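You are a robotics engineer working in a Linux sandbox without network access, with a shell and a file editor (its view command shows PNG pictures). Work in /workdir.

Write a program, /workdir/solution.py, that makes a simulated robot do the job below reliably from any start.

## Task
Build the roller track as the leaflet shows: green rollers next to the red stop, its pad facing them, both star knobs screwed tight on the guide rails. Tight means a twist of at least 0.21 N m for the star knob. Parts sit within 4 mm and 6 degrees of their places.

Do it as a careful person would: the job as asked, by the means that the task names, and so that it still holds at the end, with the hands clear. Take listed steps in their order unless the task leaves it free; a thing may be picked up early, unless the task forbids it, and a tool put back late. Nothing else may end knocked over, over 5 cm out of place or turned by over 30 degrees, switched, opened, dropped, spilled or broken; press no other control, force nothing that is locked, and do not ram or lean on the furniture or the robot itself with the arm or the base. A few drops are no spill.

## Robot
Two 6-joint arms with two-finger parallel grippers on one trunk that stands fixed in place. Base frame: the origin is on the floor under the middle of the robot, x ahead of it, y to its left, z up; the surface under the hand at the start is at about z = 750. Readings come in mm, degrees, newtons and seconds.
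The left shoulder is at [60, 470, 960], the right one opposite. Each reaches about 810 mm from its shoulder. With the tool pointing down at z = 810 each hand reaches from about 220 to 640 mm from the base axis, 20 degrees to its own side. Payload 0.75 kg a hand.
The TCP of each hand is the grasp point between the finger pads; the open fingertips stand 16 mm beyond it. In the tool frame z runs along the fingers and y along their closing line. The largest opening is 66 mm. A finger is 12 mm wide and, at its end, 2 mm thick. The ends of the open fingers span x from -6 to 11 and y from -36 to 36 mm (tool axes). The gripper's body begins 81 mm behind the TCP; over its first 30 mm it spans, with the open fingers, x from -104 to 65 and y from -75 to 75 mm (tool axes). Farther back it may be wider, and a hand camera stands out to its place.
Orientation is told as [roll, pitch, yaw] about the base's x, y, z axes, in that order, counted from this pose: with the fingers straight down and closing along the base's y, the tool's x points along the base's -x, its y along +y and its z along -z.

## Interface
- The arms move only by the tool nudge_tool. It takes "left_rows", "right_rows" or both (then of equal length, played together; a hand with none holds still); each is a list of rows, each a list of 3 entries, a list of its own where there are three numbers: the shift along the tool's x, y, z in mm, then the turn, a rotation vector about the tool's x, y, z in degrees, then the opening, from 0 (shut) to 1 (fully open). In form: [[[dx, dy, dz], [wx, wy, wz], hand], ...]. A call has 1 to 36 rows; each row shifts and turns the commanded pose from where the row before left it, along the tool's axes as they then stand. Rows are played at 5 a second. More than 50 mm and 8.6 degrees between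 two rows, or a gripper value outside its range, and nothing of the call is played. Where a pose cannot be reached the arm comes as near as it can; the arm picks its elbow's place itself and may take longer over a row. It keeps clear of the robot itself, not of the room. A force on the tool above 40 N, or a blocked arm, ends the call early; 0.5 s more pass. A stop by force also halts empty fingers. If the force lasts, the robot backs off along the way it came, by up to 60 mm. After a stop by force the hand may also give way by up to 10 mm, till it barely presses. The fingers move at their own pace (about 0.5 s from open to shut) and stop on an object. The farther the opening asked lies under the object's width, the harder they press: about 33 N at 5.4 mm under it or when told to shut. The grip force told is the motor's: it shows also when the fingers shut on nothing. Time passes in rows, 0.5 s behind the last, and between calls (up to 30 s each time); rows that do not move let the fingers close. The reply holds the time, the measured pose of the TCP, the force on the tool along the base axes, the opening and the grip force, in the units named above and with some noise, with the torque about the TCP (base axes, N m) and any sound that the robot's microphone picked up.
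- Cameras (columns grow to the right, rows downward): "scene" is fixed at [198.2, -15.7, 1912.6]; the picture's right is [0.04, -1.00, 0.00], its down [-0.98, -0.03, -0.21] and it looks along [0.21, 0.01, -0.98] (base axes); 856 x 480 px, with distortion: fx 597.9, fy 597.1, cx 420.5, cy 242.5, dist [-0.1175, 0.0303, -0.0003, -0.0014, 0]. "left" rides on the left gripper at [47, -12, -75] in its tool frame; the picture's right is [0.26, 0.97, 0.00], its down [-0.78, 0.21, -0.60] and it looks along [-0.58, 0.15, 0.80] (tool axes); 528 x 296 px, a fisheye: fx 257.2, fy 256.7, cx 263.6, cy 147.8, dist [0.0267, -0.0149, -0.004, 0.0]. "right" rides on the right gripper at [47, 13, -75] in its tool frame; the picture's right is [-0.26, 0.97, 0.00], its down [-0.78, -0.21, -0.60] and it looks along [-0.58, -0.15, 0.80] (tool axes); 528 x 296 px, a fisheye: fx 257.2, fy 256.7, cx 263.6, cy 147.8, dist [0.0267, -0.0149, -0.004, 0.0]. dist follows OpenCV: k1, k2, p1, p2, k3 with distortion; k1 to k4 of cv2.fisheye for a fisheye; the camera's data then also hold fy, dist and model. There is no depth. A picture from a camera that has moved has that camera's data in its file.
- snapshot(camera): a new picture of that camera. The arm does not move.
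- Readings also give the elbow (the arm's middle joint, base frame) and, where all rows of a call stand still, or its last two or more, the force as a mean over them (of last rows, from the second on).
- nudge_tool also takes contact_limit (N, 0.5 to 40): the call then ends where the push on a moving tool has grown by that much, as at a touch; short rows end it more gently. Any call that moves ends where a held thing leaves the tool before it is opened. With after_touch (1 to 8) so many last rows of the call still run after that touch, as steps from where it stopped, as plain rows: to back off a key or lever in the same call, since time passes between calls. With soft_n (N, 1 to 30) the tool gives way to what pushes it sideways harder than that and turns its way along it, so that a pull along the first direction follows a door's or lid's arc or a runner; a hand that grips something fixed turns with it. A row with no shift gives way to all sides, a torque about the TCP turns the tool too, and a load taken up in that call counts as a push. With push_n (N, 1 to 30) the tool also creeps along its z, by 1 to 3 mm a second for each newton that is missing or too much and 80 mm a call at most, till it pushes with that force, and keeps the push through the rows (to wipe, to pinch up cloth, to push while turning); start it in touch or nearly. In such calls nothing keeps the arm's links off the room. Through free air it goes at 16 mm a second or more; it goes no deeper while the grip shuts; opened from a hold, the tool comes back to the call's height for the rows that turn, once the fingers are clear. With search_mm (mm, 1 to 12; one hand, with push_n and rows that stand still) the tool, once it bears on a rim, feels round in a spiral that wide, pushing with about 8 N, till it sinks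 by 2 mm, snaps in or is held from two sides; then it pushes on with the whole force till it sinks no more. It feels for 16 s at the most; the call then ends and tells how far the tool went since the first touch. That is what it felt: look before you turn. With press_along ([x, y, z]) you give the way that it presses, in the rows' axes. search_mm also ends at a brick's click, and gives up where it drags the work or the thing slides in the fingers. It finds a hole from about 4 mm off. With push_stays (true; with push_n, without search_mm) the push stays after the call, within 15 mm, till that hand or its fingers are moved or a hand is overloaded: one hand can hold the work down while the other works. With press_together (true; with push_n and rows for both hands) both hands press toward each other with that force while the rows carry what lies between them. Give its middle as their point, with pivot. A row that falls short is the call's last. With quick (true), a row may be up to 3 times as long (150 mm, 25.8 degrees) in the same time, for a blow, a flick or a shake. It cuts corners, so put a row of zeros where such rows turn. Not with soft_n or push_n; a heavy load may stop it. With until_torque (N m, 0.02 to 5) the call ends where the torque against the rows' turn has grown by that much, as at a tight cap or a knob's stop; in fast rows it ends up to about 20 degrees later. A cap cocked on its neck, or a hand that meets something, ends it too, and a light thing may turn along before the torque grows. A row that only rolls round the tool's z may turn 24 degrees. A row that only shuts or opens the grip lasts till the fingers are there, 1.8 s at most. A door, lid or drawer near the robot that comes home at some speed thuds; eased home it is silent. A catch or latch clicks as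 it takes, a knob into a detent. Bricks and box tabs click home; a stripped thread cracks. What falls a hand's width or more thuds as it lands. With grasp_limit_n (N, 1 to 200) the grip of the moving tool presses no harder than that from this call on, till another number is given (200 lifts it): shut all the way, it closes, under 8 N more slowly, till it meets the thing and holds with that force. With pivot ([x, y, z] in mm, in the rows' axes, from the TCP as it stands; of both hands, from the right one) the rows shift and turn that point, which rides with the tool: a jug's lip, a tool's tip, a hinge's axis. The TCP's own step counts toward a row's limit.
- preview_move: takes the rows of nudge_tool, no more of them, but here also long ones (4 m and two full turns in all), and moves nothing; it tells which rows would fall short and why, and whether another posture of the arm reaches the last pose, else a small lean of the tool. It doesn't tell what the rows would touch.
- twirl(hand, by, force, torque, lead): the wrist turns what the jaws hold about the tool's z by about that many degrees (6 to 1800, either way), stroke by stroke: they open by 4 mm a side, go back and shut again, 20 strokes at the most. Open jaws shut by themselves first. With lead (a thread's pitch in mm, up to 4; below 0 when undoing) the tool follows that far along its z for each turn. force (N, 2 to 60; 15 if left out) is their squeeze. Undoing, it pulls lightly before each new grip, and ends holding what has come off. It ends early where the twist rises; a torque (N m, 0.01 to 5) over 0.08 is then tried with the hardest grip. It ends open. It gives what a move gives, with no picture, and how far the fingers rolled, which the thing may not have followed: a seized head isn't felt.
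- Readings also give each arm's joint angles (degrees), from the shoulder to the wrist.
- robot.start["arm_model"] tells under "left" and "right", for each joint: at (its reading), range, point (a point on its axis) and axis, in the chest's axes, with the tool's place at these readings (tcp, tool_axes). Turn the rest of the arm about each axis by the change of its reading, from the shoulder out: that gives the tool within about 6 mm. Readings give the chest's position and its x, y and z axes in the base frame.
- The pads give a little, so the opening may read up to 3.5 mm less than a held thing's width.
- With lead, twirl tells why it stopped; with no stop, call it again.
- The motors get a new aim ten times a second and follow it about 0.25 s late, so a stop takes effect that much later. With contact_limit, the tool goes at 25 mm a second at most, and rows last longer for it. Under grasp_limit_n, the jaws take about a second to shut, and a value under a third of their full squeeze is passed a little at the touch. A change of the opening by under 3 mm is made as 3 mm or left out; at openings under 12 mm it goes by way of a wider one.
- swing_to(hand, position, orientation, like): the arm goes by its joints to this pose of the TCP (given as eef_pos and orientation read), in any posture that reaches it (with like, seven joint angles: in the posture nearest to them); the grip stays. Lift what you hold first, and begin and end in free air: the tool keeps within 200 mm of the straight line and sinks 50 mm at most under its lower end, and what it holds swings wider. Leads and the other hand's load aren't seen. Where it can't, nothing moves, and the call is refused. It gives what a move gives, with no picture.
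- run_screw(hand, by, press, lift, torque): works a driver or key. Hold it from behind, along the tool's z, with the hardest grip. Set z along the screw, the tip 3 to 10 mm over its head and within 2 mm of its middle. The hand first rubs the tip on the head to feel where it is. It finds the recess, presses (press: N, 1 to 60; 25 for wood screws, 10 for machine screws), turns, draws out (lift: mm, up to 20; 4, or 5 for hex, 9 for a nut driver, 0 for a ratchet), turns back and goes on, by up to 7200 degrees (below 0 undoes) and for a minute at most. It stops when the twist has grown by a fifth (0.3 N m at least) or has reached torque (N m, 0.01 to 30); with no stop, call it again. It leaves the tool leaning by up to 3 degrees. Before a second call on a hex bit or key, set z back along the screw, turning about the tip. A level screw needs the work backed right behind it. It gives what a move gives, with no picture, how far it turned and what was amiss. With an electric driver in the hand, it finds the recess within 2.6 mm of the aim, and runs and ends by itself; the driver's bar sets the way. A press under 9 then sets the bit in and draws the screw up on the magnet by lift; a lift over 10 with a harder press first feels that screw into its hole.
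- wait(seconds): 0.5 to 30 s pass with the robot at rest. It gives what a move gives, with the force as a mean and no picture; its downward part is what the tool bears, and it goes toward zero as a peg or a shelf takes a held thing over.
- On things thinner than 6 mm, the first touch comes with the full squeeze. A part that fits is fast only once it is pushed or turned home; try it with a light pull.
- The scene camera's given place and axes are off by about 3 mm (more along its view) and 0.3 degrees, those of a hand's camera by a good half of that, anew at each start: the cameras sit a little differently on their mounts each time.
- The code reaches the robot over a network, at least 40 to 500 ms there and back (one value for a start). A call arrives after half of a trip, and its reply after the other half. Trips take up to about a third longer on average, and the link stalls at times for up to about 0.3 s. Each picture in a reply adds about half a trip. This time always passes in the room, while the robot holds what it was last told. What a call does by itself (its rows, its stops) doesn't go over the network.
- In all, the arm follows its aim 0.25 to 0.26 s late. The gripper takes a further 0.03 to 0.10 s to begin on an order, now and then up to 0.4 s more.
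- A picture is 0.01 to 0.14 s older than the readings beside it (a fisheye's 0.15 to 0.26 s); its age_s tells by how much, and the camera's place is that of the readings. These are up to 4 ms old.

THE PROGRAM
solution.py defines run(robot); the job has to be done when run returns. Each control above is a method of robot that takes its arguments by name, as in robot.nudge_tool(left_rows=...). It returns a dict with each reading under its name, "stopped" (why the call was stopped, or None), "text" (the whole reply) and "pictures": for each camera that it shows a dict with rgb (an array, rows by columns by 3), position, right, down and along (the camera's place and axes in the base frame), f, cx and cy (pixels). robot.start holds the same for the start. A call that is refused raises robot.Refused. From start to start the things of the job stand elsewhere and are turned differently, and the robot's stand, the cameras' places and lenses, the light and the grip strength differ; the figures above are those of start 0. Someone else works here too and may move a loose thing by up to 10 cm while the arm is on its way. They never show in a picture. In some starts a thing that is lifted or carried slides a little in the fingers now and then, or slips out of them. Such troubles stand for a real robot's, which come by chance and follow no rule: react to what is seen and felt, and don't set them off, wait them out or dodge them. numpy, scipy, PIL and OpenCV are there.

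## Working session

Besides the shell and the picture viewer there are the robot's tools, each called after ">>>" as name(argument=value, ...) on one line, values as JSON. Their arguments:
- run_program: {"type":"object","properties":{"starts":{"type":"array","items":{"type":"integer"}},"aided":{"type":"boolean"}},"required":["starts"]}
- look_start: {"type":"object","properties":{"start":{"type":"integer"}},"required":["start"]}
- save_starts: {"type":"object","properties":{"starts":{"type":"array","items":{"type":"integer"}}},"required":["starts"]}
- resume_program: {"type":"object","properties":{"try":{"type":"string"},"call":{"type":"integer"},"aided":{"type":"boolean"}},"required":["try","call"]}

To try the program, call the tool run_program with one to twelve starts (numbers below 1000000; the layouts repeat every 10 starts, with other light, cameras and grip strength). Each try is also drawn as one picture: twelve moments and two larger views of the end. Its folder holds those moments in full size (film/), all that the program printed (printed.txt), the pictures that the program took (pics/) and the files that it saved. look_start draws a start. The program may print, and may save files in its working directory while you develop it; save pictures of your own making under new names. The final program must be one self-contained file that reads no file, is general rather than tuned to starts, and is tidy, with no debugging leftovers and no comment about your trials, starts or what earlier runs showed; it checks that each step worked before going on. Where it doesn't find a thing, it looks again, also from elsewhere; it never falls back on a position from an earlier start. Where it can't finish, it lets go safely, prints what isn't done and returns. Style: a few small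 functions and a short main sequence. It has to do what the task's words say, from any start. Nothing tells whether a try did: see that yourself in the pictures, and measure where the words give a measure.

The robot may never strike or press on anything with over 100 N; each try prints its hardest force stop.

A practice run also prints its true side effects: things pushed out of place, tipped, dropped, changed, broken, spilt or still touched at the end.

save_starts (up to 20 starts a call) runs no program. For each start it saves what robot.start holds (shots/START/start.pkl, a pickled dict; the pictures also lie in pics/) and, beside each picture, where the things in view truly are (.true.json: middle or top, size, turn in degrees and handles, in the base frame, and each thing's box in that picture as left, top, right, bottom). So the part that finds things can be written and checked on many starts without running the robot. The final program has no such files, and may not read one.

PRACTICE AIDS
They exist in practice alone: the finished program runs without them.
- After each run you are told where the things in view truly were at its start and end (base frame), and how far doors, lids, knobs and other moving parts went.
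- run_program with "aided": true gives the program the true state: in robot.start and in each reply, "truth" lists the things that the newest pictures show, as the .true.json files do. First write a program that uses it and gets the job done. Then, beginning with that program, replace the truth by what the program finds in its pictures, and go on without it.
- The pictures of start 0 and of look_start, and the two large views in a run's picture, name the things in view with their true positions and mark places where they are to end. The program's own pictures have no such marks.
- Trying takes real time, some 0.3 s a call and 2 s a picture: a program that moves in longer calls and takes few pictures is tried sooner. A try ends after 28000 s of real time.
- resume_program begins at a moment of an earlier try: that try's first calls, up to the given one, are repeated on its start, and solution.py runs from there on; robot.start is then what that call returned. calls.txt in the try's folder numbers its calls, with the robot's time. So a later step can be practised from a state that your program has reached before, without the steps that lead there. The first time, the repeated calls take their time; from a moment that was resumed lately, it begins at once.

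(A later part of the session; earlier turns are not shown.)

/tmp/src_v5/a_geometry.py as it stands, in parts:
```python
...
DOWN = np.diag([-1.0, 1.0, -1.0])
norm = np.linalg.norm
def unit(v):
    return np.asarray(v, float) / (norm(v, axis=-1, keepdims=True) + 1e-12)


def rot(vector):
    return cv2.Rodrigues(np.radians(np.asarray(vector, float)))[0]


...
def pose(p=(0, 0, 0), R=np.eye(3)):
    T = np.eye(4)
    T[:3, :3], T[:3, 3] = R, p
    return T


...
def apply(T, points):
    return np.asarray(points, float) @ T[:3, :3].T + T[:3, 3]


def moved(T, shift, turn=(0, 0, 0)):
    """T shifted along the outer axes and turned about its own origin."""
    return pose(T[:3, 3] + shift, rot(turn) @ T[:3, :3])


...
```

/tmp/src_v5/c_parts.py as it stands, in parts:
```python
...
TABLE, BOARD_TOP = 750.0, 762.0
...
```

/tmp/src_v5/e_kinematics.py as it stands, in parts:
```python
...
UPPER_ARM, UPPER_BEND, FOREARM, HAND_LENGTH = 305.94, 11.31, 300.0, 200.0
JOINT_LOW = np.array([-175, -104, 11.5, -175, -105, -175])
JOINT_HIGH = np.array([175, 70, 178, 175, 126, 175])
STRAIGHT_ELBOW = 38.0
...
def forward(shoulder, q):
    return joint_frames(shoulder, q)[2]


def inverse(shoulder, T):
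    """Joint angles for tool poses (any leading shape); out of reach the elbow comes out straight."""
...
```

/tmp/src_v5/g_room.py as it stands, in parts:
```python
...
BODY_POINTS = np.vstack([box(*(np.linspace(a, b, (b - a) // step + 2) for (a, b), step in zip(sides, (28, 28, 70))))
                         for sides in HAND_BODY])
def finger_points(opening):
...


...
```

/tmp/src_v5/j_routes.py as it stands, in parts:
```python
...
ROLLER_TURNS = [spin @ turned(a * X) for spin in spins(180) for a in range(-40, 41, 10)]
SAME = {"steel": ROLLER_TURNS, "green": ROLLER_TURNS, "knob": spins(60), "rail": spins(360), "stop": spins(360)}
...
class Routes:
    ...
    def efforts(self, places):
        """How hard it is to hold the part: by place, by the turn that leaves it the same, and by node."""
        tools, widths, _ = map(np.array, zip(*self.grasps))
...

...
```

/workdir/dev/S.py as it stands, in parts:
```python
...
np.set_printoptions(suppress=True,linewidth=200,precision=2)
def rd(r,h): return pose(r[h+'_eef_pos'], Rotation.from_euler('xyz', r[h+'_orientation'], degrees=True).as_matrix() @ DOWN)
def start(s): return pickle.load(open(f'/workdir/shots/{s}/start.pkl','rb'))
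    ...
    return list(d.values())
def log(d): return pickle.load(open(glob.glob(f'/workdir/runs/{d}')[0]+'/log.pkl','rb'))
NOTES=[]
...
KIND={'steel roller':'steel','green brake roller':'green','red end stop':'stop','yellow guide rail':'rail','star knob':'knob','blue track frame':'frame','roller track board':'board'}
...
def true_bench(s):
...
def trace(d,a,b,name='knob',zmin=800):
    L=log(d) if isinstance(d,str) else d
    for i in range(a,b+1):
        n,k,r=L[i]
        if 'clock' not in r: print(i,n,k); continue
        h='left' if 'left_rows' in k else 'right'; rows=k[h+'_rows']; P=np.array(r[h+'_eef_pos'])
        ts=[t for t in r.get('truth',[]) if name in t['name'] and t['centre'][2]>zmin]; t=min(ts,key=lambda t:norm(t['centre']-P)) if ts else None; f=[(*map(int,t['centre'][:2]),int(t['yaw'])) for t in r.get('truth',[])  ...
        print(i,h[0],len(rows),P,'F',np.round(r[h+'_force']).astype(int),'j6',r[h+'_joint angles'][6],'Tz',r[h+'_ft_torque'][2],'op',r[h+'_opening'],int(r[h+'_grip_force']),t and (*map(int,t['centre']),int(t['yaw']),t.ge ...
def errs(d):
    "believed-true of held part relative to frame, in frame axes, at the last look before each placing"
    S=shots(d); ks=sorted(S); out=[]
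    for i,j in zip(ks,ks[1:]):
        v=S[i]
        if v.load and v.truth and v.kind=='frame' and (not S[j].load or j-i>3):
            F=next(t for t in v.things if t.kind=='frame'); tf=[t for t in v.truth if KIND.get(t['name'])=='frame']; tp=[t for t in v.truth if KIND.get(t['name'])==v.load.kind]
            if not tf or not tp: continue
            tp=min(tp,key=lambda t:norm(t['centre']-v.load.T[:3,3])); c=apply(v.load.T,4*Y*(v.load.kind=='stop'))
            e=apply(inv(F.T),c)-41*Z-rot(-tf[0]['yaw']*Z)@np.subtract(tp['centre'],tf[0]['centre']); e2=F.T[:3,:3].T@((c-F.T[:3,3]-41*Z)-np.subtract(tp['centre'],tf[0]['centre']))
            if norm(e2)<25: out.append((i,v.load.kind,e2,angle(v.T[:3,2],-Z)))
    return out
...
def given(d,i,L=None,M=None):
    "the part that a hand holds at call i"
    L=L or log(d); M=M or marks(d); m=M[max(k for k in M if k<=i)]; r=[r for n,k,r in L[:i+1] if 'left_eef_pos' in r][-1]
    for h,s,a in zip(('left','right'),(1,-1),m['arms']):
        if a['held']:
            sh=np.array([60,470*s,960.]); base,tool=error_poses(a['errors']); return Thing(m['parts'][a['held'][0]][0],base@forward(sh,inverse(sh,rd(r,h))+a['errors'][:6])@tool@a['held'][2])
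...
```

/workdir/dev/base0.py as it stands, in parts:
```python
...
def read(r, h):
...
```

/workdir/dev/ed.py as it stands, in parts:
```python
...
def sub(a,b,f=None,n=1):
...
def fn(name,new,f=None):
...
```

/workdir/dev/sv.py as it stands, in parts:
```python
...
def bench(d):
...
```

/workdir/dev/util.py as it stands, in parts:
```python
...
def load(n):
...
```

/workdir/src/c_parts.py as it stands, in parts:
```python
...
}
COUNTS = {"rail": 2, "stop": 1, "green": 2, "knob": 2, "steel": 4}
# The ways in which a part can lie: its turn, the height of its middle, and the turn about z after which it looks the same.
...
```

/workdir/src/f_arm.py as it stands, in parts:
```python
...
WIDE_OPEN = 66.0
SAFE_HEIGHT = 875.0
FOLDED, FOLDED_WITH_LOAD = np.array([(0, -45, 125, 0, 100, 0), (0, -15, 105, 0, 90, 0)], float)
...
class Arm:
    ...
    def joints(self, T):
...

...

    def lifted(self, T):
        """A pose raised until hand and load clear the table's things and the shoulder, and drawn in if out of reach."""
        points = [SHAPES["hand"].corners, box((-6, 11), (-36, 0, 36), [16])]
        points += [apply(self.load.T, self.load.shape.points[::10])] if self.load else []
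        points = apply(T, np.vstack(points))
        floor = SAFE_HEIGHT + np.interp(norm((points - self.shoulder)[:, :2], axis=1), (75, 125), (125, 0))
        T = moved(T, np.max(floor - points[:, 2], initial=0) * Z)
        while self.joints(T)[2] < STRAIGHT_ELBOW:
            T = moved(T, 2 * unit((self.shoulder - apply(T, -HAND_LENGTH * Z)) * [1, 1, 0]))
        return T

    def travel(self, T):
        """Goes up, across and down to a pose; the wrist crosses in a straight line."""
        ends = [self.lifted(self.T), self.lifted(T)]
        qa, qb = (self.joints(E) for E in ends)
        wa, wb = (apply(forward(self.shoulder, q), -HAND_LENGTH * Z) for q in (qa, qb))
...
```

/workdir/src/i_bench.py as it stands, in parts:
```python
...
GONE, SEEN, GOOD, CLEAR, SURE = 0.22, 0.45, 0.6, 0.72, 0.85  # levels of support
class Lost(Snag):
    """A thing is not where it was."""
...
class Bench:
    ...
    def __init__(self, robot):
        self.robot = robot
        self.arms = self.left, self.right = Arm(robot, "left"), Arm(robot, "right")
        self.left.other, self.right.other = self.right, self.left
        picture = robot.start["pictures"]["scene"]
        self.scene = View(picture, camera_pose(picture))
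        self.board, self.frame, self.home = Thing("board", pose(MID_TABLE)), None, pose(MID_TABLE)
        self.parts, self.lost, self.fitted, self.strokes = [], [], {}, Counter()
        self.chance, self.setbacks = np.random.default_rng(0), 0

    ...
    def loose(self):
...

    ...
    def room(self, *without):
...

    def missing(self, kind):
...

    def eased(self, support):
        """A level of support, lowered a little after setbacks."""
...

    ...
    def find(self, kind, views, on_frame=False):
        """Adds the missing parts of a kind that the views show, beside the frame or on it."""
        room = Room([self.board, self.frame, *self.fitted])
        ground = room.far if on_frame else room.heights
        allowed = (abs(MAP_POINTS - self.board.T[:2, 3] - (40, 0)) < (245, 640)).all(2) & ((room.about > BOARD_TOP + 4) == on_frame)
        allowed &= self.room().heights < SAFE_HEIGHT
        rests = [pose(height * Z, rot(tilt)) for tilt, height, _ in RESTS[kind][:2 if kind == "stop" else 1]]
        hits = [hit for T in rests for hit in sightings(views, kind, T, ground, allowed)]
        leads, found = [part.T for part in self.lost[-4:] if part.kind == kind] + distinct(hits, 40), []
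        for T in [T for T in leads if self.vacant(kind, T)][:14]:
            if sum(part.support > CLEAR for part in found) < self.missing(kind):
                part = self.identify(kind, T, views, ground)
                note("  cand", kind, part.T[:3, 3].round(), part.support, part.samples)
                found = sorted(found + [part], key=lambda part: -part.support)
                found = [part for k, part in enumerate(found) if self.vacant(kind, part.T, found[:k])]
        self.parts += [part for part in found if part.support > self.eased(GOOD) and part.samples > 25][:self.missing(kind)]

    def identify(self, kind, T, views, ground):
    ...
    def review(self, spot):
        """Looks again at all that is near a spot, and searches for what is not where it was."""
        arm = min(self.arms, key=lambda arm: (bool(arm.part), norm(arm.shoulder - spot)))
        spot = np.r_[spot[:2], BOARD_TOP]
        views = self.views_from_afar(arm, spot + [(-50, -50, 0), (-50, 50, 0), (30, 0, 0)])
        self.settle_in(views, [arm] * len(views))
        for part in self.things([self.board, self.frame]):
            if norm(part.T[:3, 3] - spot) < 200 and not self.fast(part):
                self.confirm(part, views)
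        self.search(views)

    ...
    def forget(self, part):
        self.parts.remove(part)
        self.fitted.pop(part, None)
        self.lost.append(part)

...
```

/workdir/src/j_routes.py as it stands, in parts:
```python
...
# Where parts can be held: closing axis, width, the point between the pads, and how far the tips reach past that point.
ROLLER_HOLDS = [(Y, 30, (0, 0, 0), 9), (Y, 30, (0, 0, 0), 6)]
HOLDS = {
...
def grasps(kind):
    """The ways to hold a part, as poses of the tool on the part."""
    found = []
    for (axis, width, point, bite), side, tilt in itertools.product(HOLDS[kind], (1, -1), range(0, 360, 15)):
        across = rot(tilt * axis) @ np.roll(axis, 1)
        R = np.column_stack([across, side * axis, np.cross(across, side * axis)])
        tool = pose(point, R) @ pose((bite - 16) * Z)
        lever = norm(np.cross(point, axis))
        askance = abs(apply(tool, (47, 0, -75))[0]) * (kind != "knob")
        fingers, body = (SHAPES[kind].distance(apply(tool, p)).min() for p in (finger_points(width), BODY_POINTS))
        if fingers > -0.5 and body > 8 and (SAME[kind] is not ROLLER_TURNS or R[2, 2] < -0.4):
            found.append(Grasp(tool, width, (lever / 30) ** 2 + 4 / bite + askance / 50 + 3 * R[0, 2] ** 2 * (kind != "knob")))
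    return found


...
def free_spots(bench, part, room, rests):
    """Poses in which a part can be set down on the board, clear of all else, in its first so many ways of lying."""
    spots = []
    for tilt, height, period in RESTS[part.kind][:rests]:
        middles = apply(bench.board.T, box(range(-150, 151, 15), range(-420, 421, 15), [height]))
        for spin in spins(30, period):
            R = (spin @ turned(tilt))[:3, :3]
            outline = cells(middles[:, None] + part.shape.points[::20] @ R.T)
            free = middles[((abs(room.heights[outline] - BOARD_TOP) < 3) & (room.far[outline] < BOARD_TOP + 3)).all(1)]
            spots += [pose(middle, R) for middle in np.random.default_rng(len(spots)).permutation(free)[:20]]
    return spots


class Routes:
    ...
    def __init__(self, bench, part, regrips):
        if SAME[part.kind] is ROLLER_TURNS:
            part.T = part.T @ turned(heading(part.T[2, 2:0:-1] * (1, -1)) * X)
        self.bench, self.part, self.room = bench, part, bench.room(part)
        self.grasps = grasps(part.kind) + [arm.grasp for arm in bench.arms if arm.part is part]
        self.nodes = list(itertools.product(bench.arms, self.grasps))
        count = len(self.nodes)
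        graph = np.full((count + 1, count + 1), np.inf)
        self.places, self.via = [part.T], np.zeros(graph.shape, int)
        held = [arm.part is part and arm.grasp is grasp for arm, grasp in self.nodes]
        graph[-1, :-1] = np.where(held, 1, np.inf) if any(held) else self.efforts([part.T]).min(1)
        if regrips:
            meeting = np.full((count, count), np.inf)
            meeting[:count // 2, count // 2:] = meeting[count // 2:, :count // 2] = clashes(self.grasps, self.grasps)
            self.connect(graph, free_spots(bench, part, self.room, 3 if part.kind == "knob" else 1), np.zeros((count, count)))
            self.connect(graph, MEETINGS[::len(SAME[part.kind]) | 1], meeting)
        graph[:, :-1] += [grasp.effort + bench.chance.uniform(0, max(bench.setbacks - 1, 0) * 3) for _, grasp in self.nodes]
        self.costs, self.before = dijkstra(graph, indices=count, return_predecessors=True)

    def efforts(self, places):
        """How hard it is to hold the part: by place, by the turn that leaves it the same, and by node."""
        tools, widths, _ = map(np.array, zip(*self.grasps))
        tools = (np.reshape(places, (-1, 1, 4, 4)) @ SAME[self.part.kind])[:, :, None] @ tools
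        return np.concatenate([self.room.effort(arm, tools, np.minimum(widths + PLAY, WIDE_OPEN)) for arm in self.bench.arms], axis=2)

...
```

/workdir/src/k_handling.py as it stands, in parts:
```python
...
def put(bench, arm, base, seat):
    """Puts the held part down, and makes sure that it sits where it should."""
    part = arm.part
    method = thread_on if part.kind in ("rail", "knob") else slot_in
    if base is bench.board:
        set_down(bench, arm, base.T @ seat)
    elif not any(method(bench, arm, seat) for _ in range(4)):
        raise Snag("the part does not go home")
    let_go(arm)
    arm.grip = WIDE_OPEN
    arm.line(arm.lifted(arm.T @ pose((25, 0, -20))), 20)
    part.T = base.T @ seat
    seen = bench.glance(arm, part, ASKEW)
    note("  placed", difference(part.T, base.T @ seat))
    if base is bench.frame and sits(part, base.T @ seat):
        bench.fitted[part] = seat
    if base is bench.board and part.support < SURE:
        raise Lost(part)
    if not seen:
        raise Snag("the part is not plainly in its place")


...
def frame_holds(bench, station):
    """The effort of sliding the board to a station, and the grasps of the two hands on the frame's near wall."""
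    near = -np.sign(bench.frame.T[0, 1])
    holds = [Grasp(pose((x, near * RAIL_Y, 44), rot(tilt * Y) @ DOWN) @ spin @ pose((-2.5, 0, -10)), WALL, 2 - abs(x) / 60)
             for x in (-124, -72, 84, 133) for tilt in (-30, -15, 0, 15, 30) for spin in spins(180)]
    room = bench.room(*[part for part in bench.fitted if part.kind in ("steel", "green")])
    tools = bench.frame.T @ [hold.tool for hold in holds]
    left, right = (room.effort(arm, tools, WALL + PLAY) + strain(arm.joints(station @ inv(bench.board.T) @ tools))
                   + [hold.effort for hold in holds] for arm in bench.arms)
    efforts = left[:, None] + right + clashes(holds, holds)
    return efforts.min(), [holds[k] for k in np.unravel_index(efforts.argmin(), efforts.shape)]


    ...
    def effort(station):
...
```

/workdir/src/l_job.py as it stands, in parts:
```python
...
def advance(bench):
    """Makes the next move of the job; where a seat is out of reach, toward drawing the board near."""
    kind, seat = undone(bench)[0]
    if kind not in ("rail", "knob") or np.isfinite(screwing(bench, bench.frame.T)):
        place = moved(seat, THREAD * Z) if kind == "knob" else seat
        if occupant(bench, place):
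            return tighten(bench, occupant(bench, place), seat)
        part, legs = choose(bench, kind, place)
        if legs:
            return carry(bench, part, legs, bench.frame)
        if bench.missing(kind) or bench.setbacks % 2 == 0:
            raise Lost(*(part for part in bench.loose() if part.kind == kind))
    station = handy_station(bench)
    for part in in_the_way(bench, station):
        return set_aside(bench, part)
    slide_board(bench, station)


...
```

View /workdir/v/a.png

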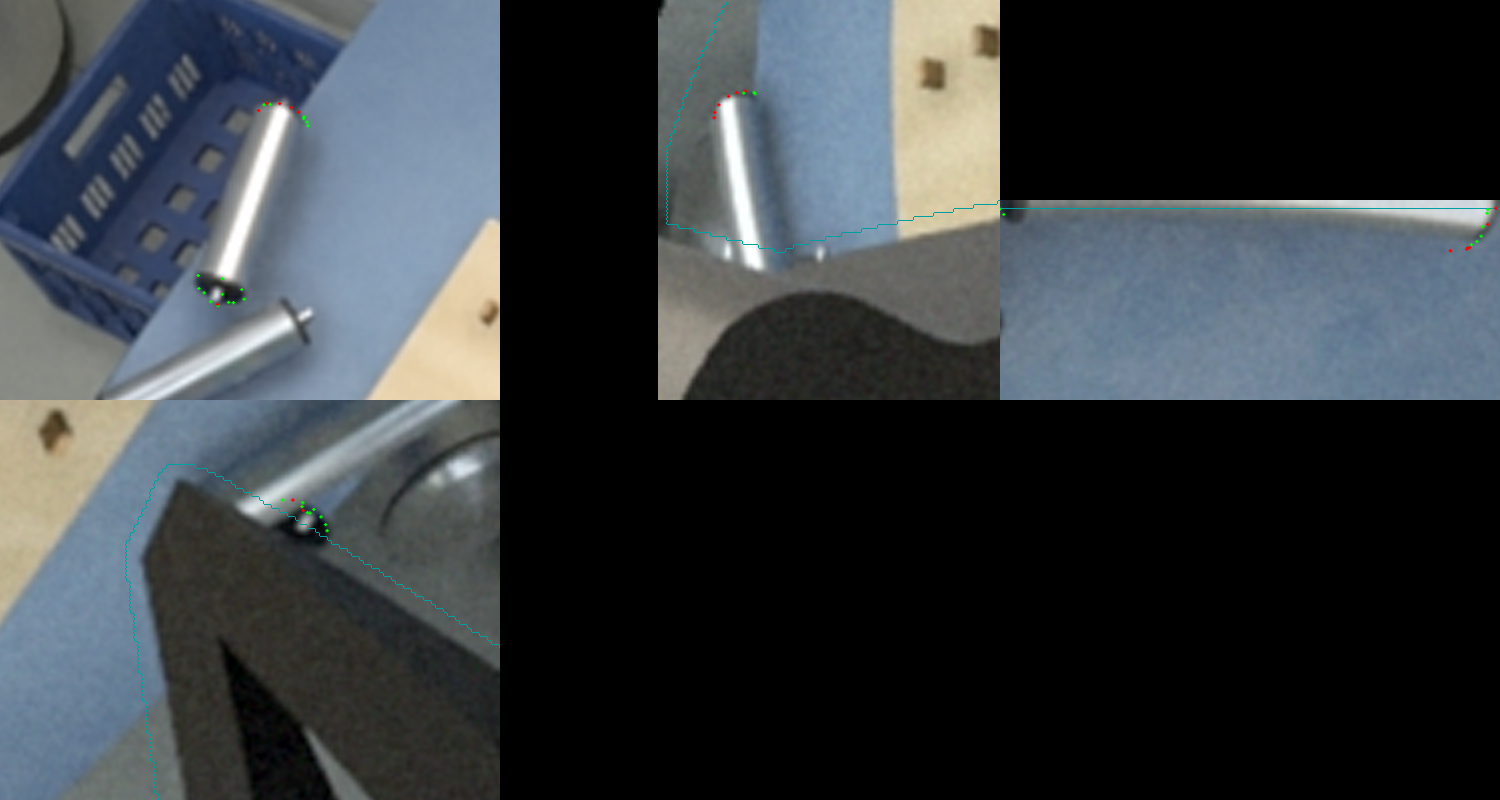

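```bash
cd /workdir/dev; for x in "71 27 92" "71 147 165" "73 75 95" "73 132 150" "84 116 126" "84 310 345" "87 95 112" "87 176 186" "70 250 282"; do set -- $x; echo "== $x"; ./nt 019_start$1 $2 $3 110 | grep -vE "MARK|again|cand .* 0\.[0-3]|confirm .* 0\.[6-9][0-9] [0-9]+$" | sed 's/ arm .*//'; done; echo; grep -h "cand" ../runs/01[789]_*/notes.txt | awk '{z=$(NF-2)+0; if (z>795 && $(NF-1)>0.5) print}' | cut -c1-60 | head -40
```

```text
== 71 27 92
30 survey 0.86 0.84
30 []
30 choose steel inf 0
30 choose steel inf 0
30 SNAG steel
42 cand steel [625 254 777.] 0.88 53
42 cand steel [544 507 768.] 0.60 33
42 cand steel [463 255 780.] 0.86 121
42 cand steel [469 585 762.] 0.72 46
42 cand steel [625 254 776.] 0.87 53
42 cand steel [542 506 770.] 0.63 28
42 cand steel [463 255 780.] 0.86 121
42 cand steel [532 608 771.] 0.50 18
42 choose steel inf 0
42 choose steel inf 0
42 leg right stop 20 [ 625 -473 779.] [ 410 -384 791.]
44 look stop [ 0.6 0.1 0.4 -0.1 -0.2 0 ] 0.85 218
46 look stop [-1.5 -0.7 1.2 -1.6 0.7 -0.2] 0.87 190
50 at grasp [ 0.9 0.1 0.2 -0.1 0.2 0.1]
51 closed 19.50 20
54 slip? [ 0 0.1 1.2 -2 -0.8 0.2] 0.65 0.66
54 load [ 0.7 -0.1 -1.8 0.9 1.4 0.1] 0.66 212
54 look board [-0.1 0 0 0 0 0.1] 0.91 35
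62 look stop [-1.1 0.7 0.6 -0.5 0.6 0.3] 0.83 206
62 placed [-1.1 0.7 0.6 -0.4 0.6 0.4]
62 SNAG stop
72 cand stop [ 408 -383 792.] 0.88 629
72 choose steel inf 0
72 choose steel 21.19 2
72 leg left steel 30 [463 255 780.] [394 124 777.]
74 look steel [ 0.4 -0.4 0.9 0 -1.1 -0.8] 0.86 69
76 look steel [-0.7 0 0.2 0 -1.6 0.7] 0.84 42
78 at grasp [ 0.7 -0.6 0.9 -0.2 -0.4 0.1]
79 closed 29.10 30
83 slip? [-0.3 0 2.8 0 -3.7 0.3] 0.66 0.68
83 load [-1.6 0.1 3 0 -2.8 0.1] 0.68 144
83 look board [0 0 0 0 0 0.] 0.76 9
90 look steel [-1.9 -0.4 2.3 -0.5 0 0.3] 0.81 60
90 placed [-1.8 -0.7 2.3 -0.5 0 0.4]
90 SNAG steel
== 71 147 165
152 look steel [-1.4 -2.3 1.5 -0.4 0 -0.7] 0.82 64
152 placed [-1.8 -1.8 1.5 -0.4 0 -0.9]
152 SNAG steel
162 cand steel [392 92 778.] 0.77 126
162 choose steel 6.25 1
162 leg right steel 30 [392 92 778.] [504 -83 804.]
164 look steel [-0.8 0.4 0.8 0.8 0 0.6] 0.83 62
== 73 75 95
80 look steel [ 4 -1.1 1.1 0 -0.1 0 ] 0.77 63
80 placed [ 3.1 -0.5 1.1 0 -0.1 -0.3]
80 SNAG steel
91 cand steel [390 50 780.] 0.85 167
91 choose steel 3.58 1
91 leg right steel 30 [390 50 780.] [ 524 -106 804.]
93 look steel [ 0.7 0.5 0.7 -0.9 0 -0.2] 0.79 58
95 look steel [ 0.3 0.3 -0.1 -0.6 0 -0.2] 0.77 51
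== 73 132 150
137 look steel [ 2.2 -2.8 1.6 -0.6 0.1 -0.2] 0.82 62
137 placed [ 1.9 -2.8 1.6 -0.6 0.1 -0.2]
137 SNAG steel
147 cand steel [389 51 779.] 0.85 159
147 choose steel 7.06 1
147 leg right steel 30 [389 51 779.] [534 -56 804.]
149 look steel [ 0.3 0 0.9 -0.8 0 -0.1] 0.79 58
== 84 116 126
117 look steel [-0.9 -0.5 -0.1 0 0 0.5] 0.77 42
119 at grasp [-0.2 0.4 0.8 0.1 0 0 ]
120 closed 29.10 30
123 slip? [-2.2 0.1 3.7 0 -2.1 0.8] 0.58 0.12
123 load [-7.5 -0.6 1.7 -0.1 4.1 -1.5] 0.12 136
123 look frame [-0.5 -0.1 0 0 0 -0.1] 0.77 270
123 SNAG the part does not lie in the fingers as it should
== 84 310 345
310 closed 59.50 60
313 leg left stop 20 [400 0 990.] [347 -7 791.]
315 SNAG the end stop is the other way up
326 leg right stop 60 [400 0 990.] [ 303 -129 775.]
328 load [-2 0 5.1 -0.2 -7.8 0 ] 0.98 135
328 look board [ 0 0 0 0 0 -0.] 0.90 23
336 look stop [ 1 -0.7 1.9 -0.3 -0.9 0.5] 0.99 113
336 placed [ 1.4 -0.6 1.9 -0.3 -0.9 0.5]
336 choose stop inf 0
336 choose stop 14.43 2
336 leg left stop 60 [ 304 -129 777.] [400 0 990.]
339 look stop [ 0.2 0.4 -0.8 0.7 0.5 0.1] 1.00 154
341 look stop [ 4.6 -0.3 -0.4 -0.1 -0.2 -0.4] 0.07 178
341 SNAG stop
== 87 95 112
99 look steel [ 0.3 -0.5 0.4 0 -1 -0.1] 0.46 66
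99 placed [0 -0.2 0.3 0 -1 -0.1]
99 choose steel inf 0
99 choose steel inf 0
99 SNAG steel
109 cand steel [593 163 778.] 0.86 133
109 choose steel 5.59 1
109 leg left steel 30 [593 163 778.] [422 134 804.]
111 look steel [-1.7 0.9 1.3 -0.2 0 -0.1] 0.83 59
== 87 176 186
177 hover [ 0.5 -1.8 2.3 -0.5 -0.2 0 ]
178 down [-0.5 -2.6 13.9 -0.8 -0.5 0.5]
180 load [ 0.6 0 0.3 0.2 4 -0.5] 0.89 207
180 look frame [ 0.7 0.6 0.1 0 0 0.1] 0.76 665
183 load [-0.3 0 0 0 0.2 0 ] 0.83 208
183 look frame [-0.5 -0.5 0 0 0 0 ] 0.78 414
183 SNAG the part has turned in the fingers
== 70 250 282
250 look stop [ 0.2 -0.7 -1.9 0 0.2 0.1] 0.66 248
250 placed [ 0.9 -0.6 -1.8 -0.1 0.2 0.2]
250 leg right knob 30 [ 330 -486 765.] [ 429 -424 774.]
253 look knob [0 -0.3 0.4 0.1 1.9 -1.4] 0.65 68
253 SNAG knob
264 cand knob [ 330 -486 768.] 0.86 198
264 leg right knob 30 [ 330 -486 768.] [ 415 -422 775.]
266 look knob [ 0.9 -0.7 -0.1 -0.2 -2.2 -0.5] 0.63 73
266 SNAG knob
277 confirm knob [ 0.1 0.1 0 0 0 0 ] 1.00 147
277 cand knob [ 330 -486 768.] 0.87 196
277 leg right knob 30 [ 330 -486 768.] [ 370 -437 775.]
279 look knob [ 0.7 -0.8 0.1 -0.3 -1.9 -0.5] 0.65 72
281 look knob [ 0.2 0.3 0.2 0 0.6 0.2] 0.75 130

114   cand steel [475. -1. 822.] 0.67 95
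137   cand steel [468. -34. 815.] 0.57 68
168   cand steel [468. -12. 837.] 0.52 71
```

```bash
cd /workdir/dev; cat > drops.py <<'E'
from S import *
for f in sorted(glob.glob('/workdir/runs/'+sys.argv[1]+'_*/notes.txt')):
    N=open(f).read().split('\n'); d=f.split('/')[-2]; ks=[int(l.split()[0]) for l in N if 'SNAG' in l and 'left the tool' in l]
    if not ks: continue
    L=log(d)
    for i in ks:
        leg=[l for l in N if ' leg ' in l and int(l.split()[0])<=i][-1].split(); h,kind=leg[2:4]; P=np.array(L[i][2][h+'_eef_pos'])
        T=[t for n,k,r in L[i+2:i+14] for t in r.get('truth',[])]; fr=[t for t in T if 'frame' in t['name']][-1]
        B={tuple(np.round(np.array(t['centre'])/6)) for n,k,r in L[:i] for t in r.get('truth',[])}
        ts=[t for t in T if KIND.get(t['name'])==kind and tuple(np.round(np.array(t['centre'])/6)) not in B] or [t for t in T if KIND.get(t['name'])==kind]
        t=ts and min(ts[::-1],key=lambda t:norm(t['centre']-P))
        print(d,i,kind,'hand',P.round(),t and (t['centre'],t['yaw']-fr['yaw'],t.get('tilt'),'in frame',(rot(-fr['yaw']*Z)@np.subtract(t['centre'],fr['centre'])).round()))
E
python3 drops.py '01[3-9]'
```

```text
017_start32 446 knob hand [ 183. -470. 1068.] ([321.0, -472.0, 763.0], 106.0, 180, 'in frame', array([ 352., -394.,  -40.]))
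017_start32 476 knob hand [ 183. -470. 1068.] ([321.0, -472.0, 763.0], 106.0, 180, 'in frame', array([ 356., -393.,  -40.]))
017_start39 362 rail hand [ 429. -290.  806.] ([390.0, -289.0, 772.0], 99.0, 0, 'in frame', array([-219.,  -80.,  -31.]))
017_start55 142 green hand [367. 303. 901.] ([362.0, 310.0, 777.0], 0.0, 9, 'in frame', array([-330.,  -63.,  -26.]))
017_start55 166 green hand [366. 304. 811.] ([361.0, 310.0, 777.0], 0.0, 9, 'in frame', array([-330.,  -64.,  -26.]))
018_start63 45 steel hand [399.  51. 821.] ([400.0, 45.0, 777.0], -78.0, 18, 'in frame', array([-20., 160., -26.]))
019_start70 44 steel hand [374. 167. 902.] ([370.0, 246.0, 777.0], 0.0, 18, 'in frame', array([-266.,  -55.,  -26.]))
019_start73 185 steel hand [503. 487. 813.] ([500.0, 462.0, 777.0], -166.0, 72, 'in frame', array([408., 142., -26.]))
019_start84 154 steel hand [449. 126. 917.] ([441.0, 147.0, 784.0], 267.0, 133, 'in frame', array([-188.,  -30.,  -19.]))
019_start87 335 rail hand [ 406. -438.  808.] ([390.0, -437.0, 772.0], -90.0, 0, 'in frame', array([298.,  24., -31.]))
```

```bash
cd /workdir/dev; python3 - <<'E'
from ed import *
fn('lifted','''
    def lifted(self, T):
        """A pose raised until hand and load clear all on the table, then kept off the shoulder and within reach."""
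        points = [BODY_POINTS, finger_points(WIDE_OPEN)]
        points = np.vstack(points + ([apply(self.load.T, self.load.shape.points[::5])] if self.load else []))
        T = moved(T, max(0, SAFE_HEIGHT - apply(T, points)[:, 2].min()) * Z)
        outward = 2 * unit((apply(T, -HAND_LENGTH * Z) - self.shoulder) * [1, 1, 0])
        while norm(np.maximum(apply(T, points) - self.shoulder, (-np.inf, -np.inf, 0)), axis=1).min() < SHOULDER_ROOM:
            T = moved(T, outward)
        for _ in range(150):
            if self.joints(T)[2] >= STRAIGHT_ELBOW:
                break
            T = moved(T, -outward)
        return T
''')
sub("SAFE_HEIGHT = 875.0","SAFE_HEIGHT, SHOULDER_ROOM = 875.0, 88.0")
sub('''        tools, widths, _ = map(np.array, zip(*self.grasps))
''','''        if len(places) > 16:
            return np.concatenate([self.efforts(places[k:k + 16]) for k in range(0, len(places), 16)])
        tools, widths, _ = map(np.array, zip(*self.grasps))
''')
sub('''        self.parts += [part for part in found if part.support > self.eased(GOOD) and part.samples > 25][:self.missing(kind)]
''','''        enough = GOOD if on_frame else self.eased(GOOD)
        self.parts += [part for part in found if part.support > enough and part.samples > 25][:self.missing(kind)]
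        if self.missing(kind) and not on_frame:
            self.leads += [part for part in found if part not in self.parts][:1]
''')
sub("self.parts, self.lost, self.fitted","self.parts, self.leads, self.fitted")
sub("self.lost[-4:]","self.leads[-4:]")
sub("self.lost.append(part)","self.leads.append(part)")
sub("raise Lost(*(part for part in bench.loose() if part.kind == kind))","raise Lost(*(part for part in bench.loose() + bench.leads[::-1] if part.kind == kind))")
sub("spot = np.r_[spot[:2], BOARD_TOP]","spot = np.clip(spot, (260, -560, BOARD_TOP), (680, 560, BOARD_TOP))")
sub("if base is bench.board and part.support < SURE:",'if base is bench.board and part.support < (SURE if part.kind == "knob" else CLEAR):')
sub("np.random.default_rng(len(spots)).permutation(free)[:20]","bench.chance.permutation(free)[:80 // rests]")
sub("ROLLER_HOLDS = [(Y, 30, (0, 0, 0), 9), (Y, 30, (0, 0, 0), 6)]","ROLLER_HOLDS = [(Y, 30, (x, 0, 0), 9) for x in (0, -30, 30)] + [(Y, 30, (0, 0, 0), 6)]")
sub("        lever = norm(np.cross(point, axis))\n","        lever = norm(np.cross(point, axis)) * (4 if kind in ROLLERS else 1)\n")
sub("(SAME[kind] is not ROLLER_TURNS or R[2, 2] < -0.4)","(kind not in ROLLERS or R[2, 2] < -0.4)")
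sub("if SAME[part.kind] is ROLLER_TURNS:","if part.kind in ROLLERS:")
sub('if part.kind in ("steel", "green")]','if part.kind in ROLLERS]')
sub('COUNTS = {','ROLLERS = ("steel", "green")\nCOUNTS = {')
E
cat p2.py par; time ./par p2.py | cut -c1-260
```

```text
from S import *
import S
def carry(b,part,legs,base):
    O.append(f'{part.kind}: '+show(legs)); part.T=legs[-1].end
    if base is b.frame: b.fitted[part]=inv(base.T)@legs[-1].end
def slide_board(b,st):
    e,h=frame_holds(b,st); O.append(f'SLIDE {b.board.T[:2,3]}->{st[:2,3]} e{e:.1f} {[round(x.tool[0,3]) for x in h]}'); W=st@inv(b.board.T)
    if not np.isfinite(e) or norm(st-b.board.T)<10: raise Snag
    for t in [p for p in b.loose() if on_board(p)]+[b.board,b.frame]: t.T=W@t.T
def tighten(b,knob,seat):
    b.fitted[knob]=seat; holds=b.frame.T@moved(seat,8.5*Z)@spins(30)@pose(R=DOWN); e=[b.room(knob).effort(a,holds).min() for a in b.arms]; O.append('screw elbow %.0f'%b.arms[np.argmin(e)].joints(holds[0])[2]+' FAIL'*int(not np.isfinite(min(e))))
S.carry=carry; S.slide_board=slide_board; S.tighten=tighten
for s in map(int,sys.argv[1:]):
    b=true_bench(s-20); O=[]; t0=time.time()
    try:
        while undone(b): advance(b)
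        while untidy(b): tidy_up(b)
    except Snag: O.append('FAIL')
    print(s,'%.0fs'%(time.time()-t0),'\n    '.join(o for o in O if '>' in o or 'FAIL' in o or 'knob' in o or 'screw' in o))
#!/bin/bash
export OMP_NUM_THREADS=1 OPENBLAS_NUM_THREADS=1
(python3 $1 20 21 22 23 24 > /tmp/o1 2>&1 & python3 $1 25 26 27 28 29 > /tmp/o2 2>&1; wait); cat /tmp/o1 /tmp/o2
Traceback (most recent call last):
  File "/workdir/dev/p2.py", line 16, in <module>
    while undone(b): advance(b)
                     ~~~~~~~^^^
  File "/workdir/src/l_job.py", line 69, in advance
    slide_board(bench, station)
    ~~~~~~~~~~~^^^^^^^^^^^^^^^^
  File "/workdir/dev/p2.py", line 9, in slide_board
    for t in [p for p in b.loose() if on_board(p)]+[b.board,b.frame]: t.T=W@t.T
                                      ~~~~~~~~^^^
TypeError: on_board() missing 1 required positional argument: 'part'
Traceback (most recent call last):
  File "/workdir/dev/p2.py", line 16, in <module>
    while undone(b): advance(b)
                     ~~~~~~~^^^
  File "/workdir/src/l_job.py", line 69, in advance
    slide_board(bench, station)
    ~~~~~~~~~~~^^^^^^^^^^^^^^^^
  File "/workdir/dev/p2.py", line 9, in slide_board
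    for t in [p for p in b.loose() if on_board(p)]+[b.board,b.frame]: t.T=W@t.T
                                      ~~~~~~~~^^^
TypeError: on_board() missing 1 required positional argument: 'part'
real	0m7.710s
user	0m11.239s
sys	0m0.496s
```

```bash
cd /workdir/dev; sed -i 's/on_board(p)/on_board(b,p)/' p2.py; cat >> p2.py <<'E'
import resource; print('MB',resource.getrusage(0).ru_maxrss/1e3)
E
time ./par p2.py | grep -v screw | cut -c1-200; ./py <<'E'
b=true_bench(0); arm=b.right; room=b.room(); rng=np.random.default_rng(1)
turns=[rot(yaw*Z)@rot(pitch*Y)@rot(roll*X)@DOWN for yaw in range(0,360,30) for pitch in (-15,5,25,50) for roll in (-15,15)]
P=[]
while len(P)<200:
    R=turns[rng.integers(len(turns))]; T=arm.lifted(pose([rng.uniform(250,560),rng.uniform(-600,0),762]-R@[-50,0,210],R))
    if np.isfinite(room.effort(arm,T[None])[0]): P.append(T)
P+= [forward(arm.shoulder,np.r_[a,FOLDED[1:]]) for a in range(-75,46,15)]*3; rng.shuffle(P)
pts=np.vstack([BODY_POINTS,finger_points(66)]); out=[]
def follow(j,pace):
    j=np.array([arm.q,*j]); jj=np.vstack([np.linspace(a,c,4) for a,c in zip(j,j[1:])])
    out.append((min(norm(np.maximum(apply(forward(arm.shoulder,q),pts)-arm.shoulder,(-9e9,-9e9,0)),axis=1).min() for q in jj),np.minimum(j-JOINT_LOW,JOINT_HIGH-j).min(),abs(np.diff(j,axis=0)).max(),j[:,2].max(),j[:,4].min())); arm.q=j[-1]
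arm.follow=follow; t=time.time()
for T in P: arm.travel(T)
out=np.array(out); print(out.min(0),out.max(0),np.percentile(out,97,axis=0),time.time()-t)
E
```

```text
20 7s knob: r[w33 x0 t45/45]@430,-410
    SLIDE [445. -20.]->[ 382. -140.] e1.7 [-124, 128]
    knob: r[w30 x2 t15/15]@442,-110
    knob: r[w30 x2 t15/15]@282,-110
    SLIDE [ 382. -140.]->[433. -20.] e1.7 [-124, 128]
21 21s steel: l[w30 x-0 t0/10]@395,100 > r[w30 x5 t31/30]@498,-144
    steel: l[w30 x-5 t30/31]@395,100 > r[w30 x5 t31/30]@506,-93
    stop: r[w20 x-17 t15/15]@395,40 > l[w20 x4 t30/30]@545,158
    SLIDE [545. -20.]->[ 440. -140.] e3.0 [89, -124]
    knob: r[w30 x2 t15/15]@490,-158
    knob: r[w30 x-0 t0/0]@332,-133
    SLIDE [ 440. -140.]->[533. -20.] e3.0 [89, -122]
22 42s stop: r[w60 x3 t15/58]@400,0^ > l[w12 x-37 t42/68]@400,0^ > r[w20 x11 t68/30]@531,-86
    rail: r[w30 x-18 t15/15]@295,-135 > l[w30 x-20 t30/30]@508,88
    knob: r[w30 x-2 t15/15]@295,-15 > l[w30 x-2 t15/15]@490,112
    knob: r[w33 x0 t30/61]@400,0^ > l[w30 x-2 t79/15]@359,21
23 33s steel: l[w30 x2 t15/15]@395,45 > r[w30 x4 t30/31]@532,-113
    steel: l[w30 x-5 t30/30]@395,0 > r[w30 x3 t18/18]@542,-62
    steel: l[w30 x-0 t20/0]@425,225 > l[w30 x5 t30/36]@562,40
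    stop: r[w20 x-4 t30/30]@395,0 > l[w20 x4 t30/30]@591,187
    SLIDE [545.  30.]->[ 440. -160.] e4.7 [91, -124]
    knob: r[w30 x2 t15/15]@529,-201
    knob: r[w30 x-0 t0/0]@372,-170
    SLIDE [ 440. -160.]->[533.  30.] e4.6 [91, -124]
24 31s green: l[w30 x-2 t15/15]@295,10 > r[w30 x-2 t15/15]@476,-150
    green: l[w30 x-0 t0/0]@295,25 > r[w30 x-3 t15/18]@475,-98
    stop: r[w60 x-43 t15/66]@400,0^ > l[w20 x17 t58/15]@325,-5 > r[w20 x-17 t15/15]@477,-196
    knob: r[w33 x0 t15/15]@400,-395
    SLIDE [445. -20.]->[ 382. -160.] e1.8 [-127, 128]
    knob: r[w30 x2 t15/15]@490,-149
    knob: r[w33 x0 t15/15]@330,-151
    SLIDE [ 382. -160.]->[433. -20.] e1.8 [-127, 128]
MB 280.068
25 4s SLIDE [445. -20.]->[ 382. -140.] e1.7 [-124, 128]
    knob: r[w33 x0 t15/15]@442,-110
    knob: r[w30 x2 t15/15]@282,-110
    SLIDE [ 382. -140.]->[433. -20.] e1.7 [-124, 128]
26 3s SLIDE [445.  30.]->[ 382. -140.] e1.8 [-124, 128]
    knob: r[w30 x2 t15/15]@442,-110
    knob: r[w30 x2 t15/15]@282,-110
    SLIDE [ 382. -140.]->[433.  30.] e1.8 [-124, 128]
27 6s knob: r[w30 x-5 t30/30]@385,-440
    SLIDE [445. -20.]->[ 382. -140.] e1.7 [-124, 128]
    knob: r[w30 x2 t15/15]@442,-110
    knob: r[w30 x2 t15/15]@282,-110
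    SLIDE [ 382. -140.]->[433. -20.] e1.7 [-124, 128]
28 37s stop: r[w20 x-0 t0/0]@295,-15 > l[w20 x17 t15/15]@495,220
    knob: r[w17 x-3 t15/15]@400,-390
    SLIDE [445.  30.]->[ 382. -160.] e3.0 [89, -124]
    knob: r[w30 x2 t15/15]@502,-160
    knob: r[w33 x0 t45/45]@367,-580 > r[w33 x0 t60/30]@343,-152
    SLIDE [ 382. -160.]->[433.  30.] e3.0 [89, -124]
29 16s stop: r[w20 x-4 t30/30]@295,115 > l[w20 x17 t15/15]@431,130
    knob: r[w30 x5 t30/30]@400,-425
    knob: r[w33 x0 t30/30]@370,-380
    SLIDE [445. -20.]->[382. -60.] e2.2 [128, -124]
    knob: r[w33 x0 t15/15]@415,-107
    knob: r[w30 x2 t15/15]@257,-80
    SLIDE [382. -60.]->[433. -20.] e2.2 [128, -124]
MB 246.6
[88.09  5.47  0.   67.79 14.1 ] [405.35  61.8   13.09 162.67 107.12] [359.04  49.9   10.3  159.67 100.  ] 9.360694169998169
real	2m17.065s
user	3m15.809s
sys	0m6.370s
```

```bash
cd /workdir/dev; cat > chk.py <<'E'
from S import *
import os
for f in sorted(glob.glob('/workdir/runs/'+sys.argv[1]+'_*')):
    d=f.split('/')[-1]
    if not os.path.exists(f+'/log.pkl'): print(d,'no log'); continue
    L=log(d); N=open(f+'/notes.txt').read().split('\n'); T=[t for n,k,r in L for t in r.get('truth',[])]
    st=[t for t in T if 'stop' in t['name']][-1]; fr=[t for t in T if 'frame' in t['name']][-1]
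    dq=max(abs(inverse(np.array([60,470*s,960.]),rd(r,h))-np.delete(r[h+'_joint angles'],2)).max() for n,k,r in L if 'left_eef_pos' in r for h,s in(('left',1),('right',-1)))
    F=max((norm(r[h+'_force']),i) for i,(n,k,r) in enumerate(L) if 'left_eef_pos' in r for h in('left','right'))
    tw=[N[j].split()[-1] for j in range(len(N)-1) if 'twist' in N[j] and 'twist' not in N[j+1]]
    print(d[9:],'stop tilt',st.get('tilt'),'yaw',(st['yaw']-fr['yaw']+180)%360-180,'dq %.1f'%dq,'F %.0f@%d'%F,'tw',*tw,[l.split('UNDONE')[1] for l in N if 'UNDONE' in l],'; '.join(l.replace('SNAG ','').replace('stopped in row','r').replace('the part ','')[:52] for l in N if 'SNAG' in l or 'Error' in l)[:420],flush=True)
E
python3 chk.py 019 | cut -c1-75; ./go 11; df -h /workdir | tail -1; du -sh ../runs
```

```text
70 stop tilt 0 yaw 0.0 dq 293.6 F 32@220 tw 0.39 0.38 [' []'] 44 r 5 (left 
71 stop tilt 20 yaw 0.0 dq 291.1 F 32@671 tw 0.36 0.47 [' []'] 30 steel; 62
019_start72 no log
73 stop tilt 0 yaw 0.0 dq 310.6 F 33@279 tw 0.42 0.38 [' []'] 80 steel; 137
74 stop tilt 90 yaw -173.0 dq 294.3 F 23@95 tw [" ['steel', 'green', 'green
75 stop tilt 0 yaw 0.0 dq 294.8 F 31@193 tw 0.38 0.42 [' []'] 75 is not pla
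76 stop tilt 0 yaw 0.0 dq 278.1 F 30@143 tw 0.49 0.38 [' []'] 315 knob
77 stop tilt 0 yaw 0.0 dq 276.4 F 29@180 tw 0.37 0.37 [' []'] 107 is not pl
78 stop tilt 0 yaw 0.0 dq 305.6 F 29@73 tw 0.38 0.43 [' []'] 406 knob
79 stop tilt 0 yaw 1.0 dq 296.1 F 27@47 tw 0.39 0.39 [' []'] 252 knob
84 stop tilt 0 yaw 0.0 dq 300.3 F 28@657 tw 0.45 0.38 [' []'] 123 does not 
87 stop tilt 0 yaw 0.0 dq 274.9 F 37@178 tw 0.42 0.37 [' []'] 99 steel; 183
/dev/vda        252G  6.6G   75G   9% /
3.5G	../runs
```

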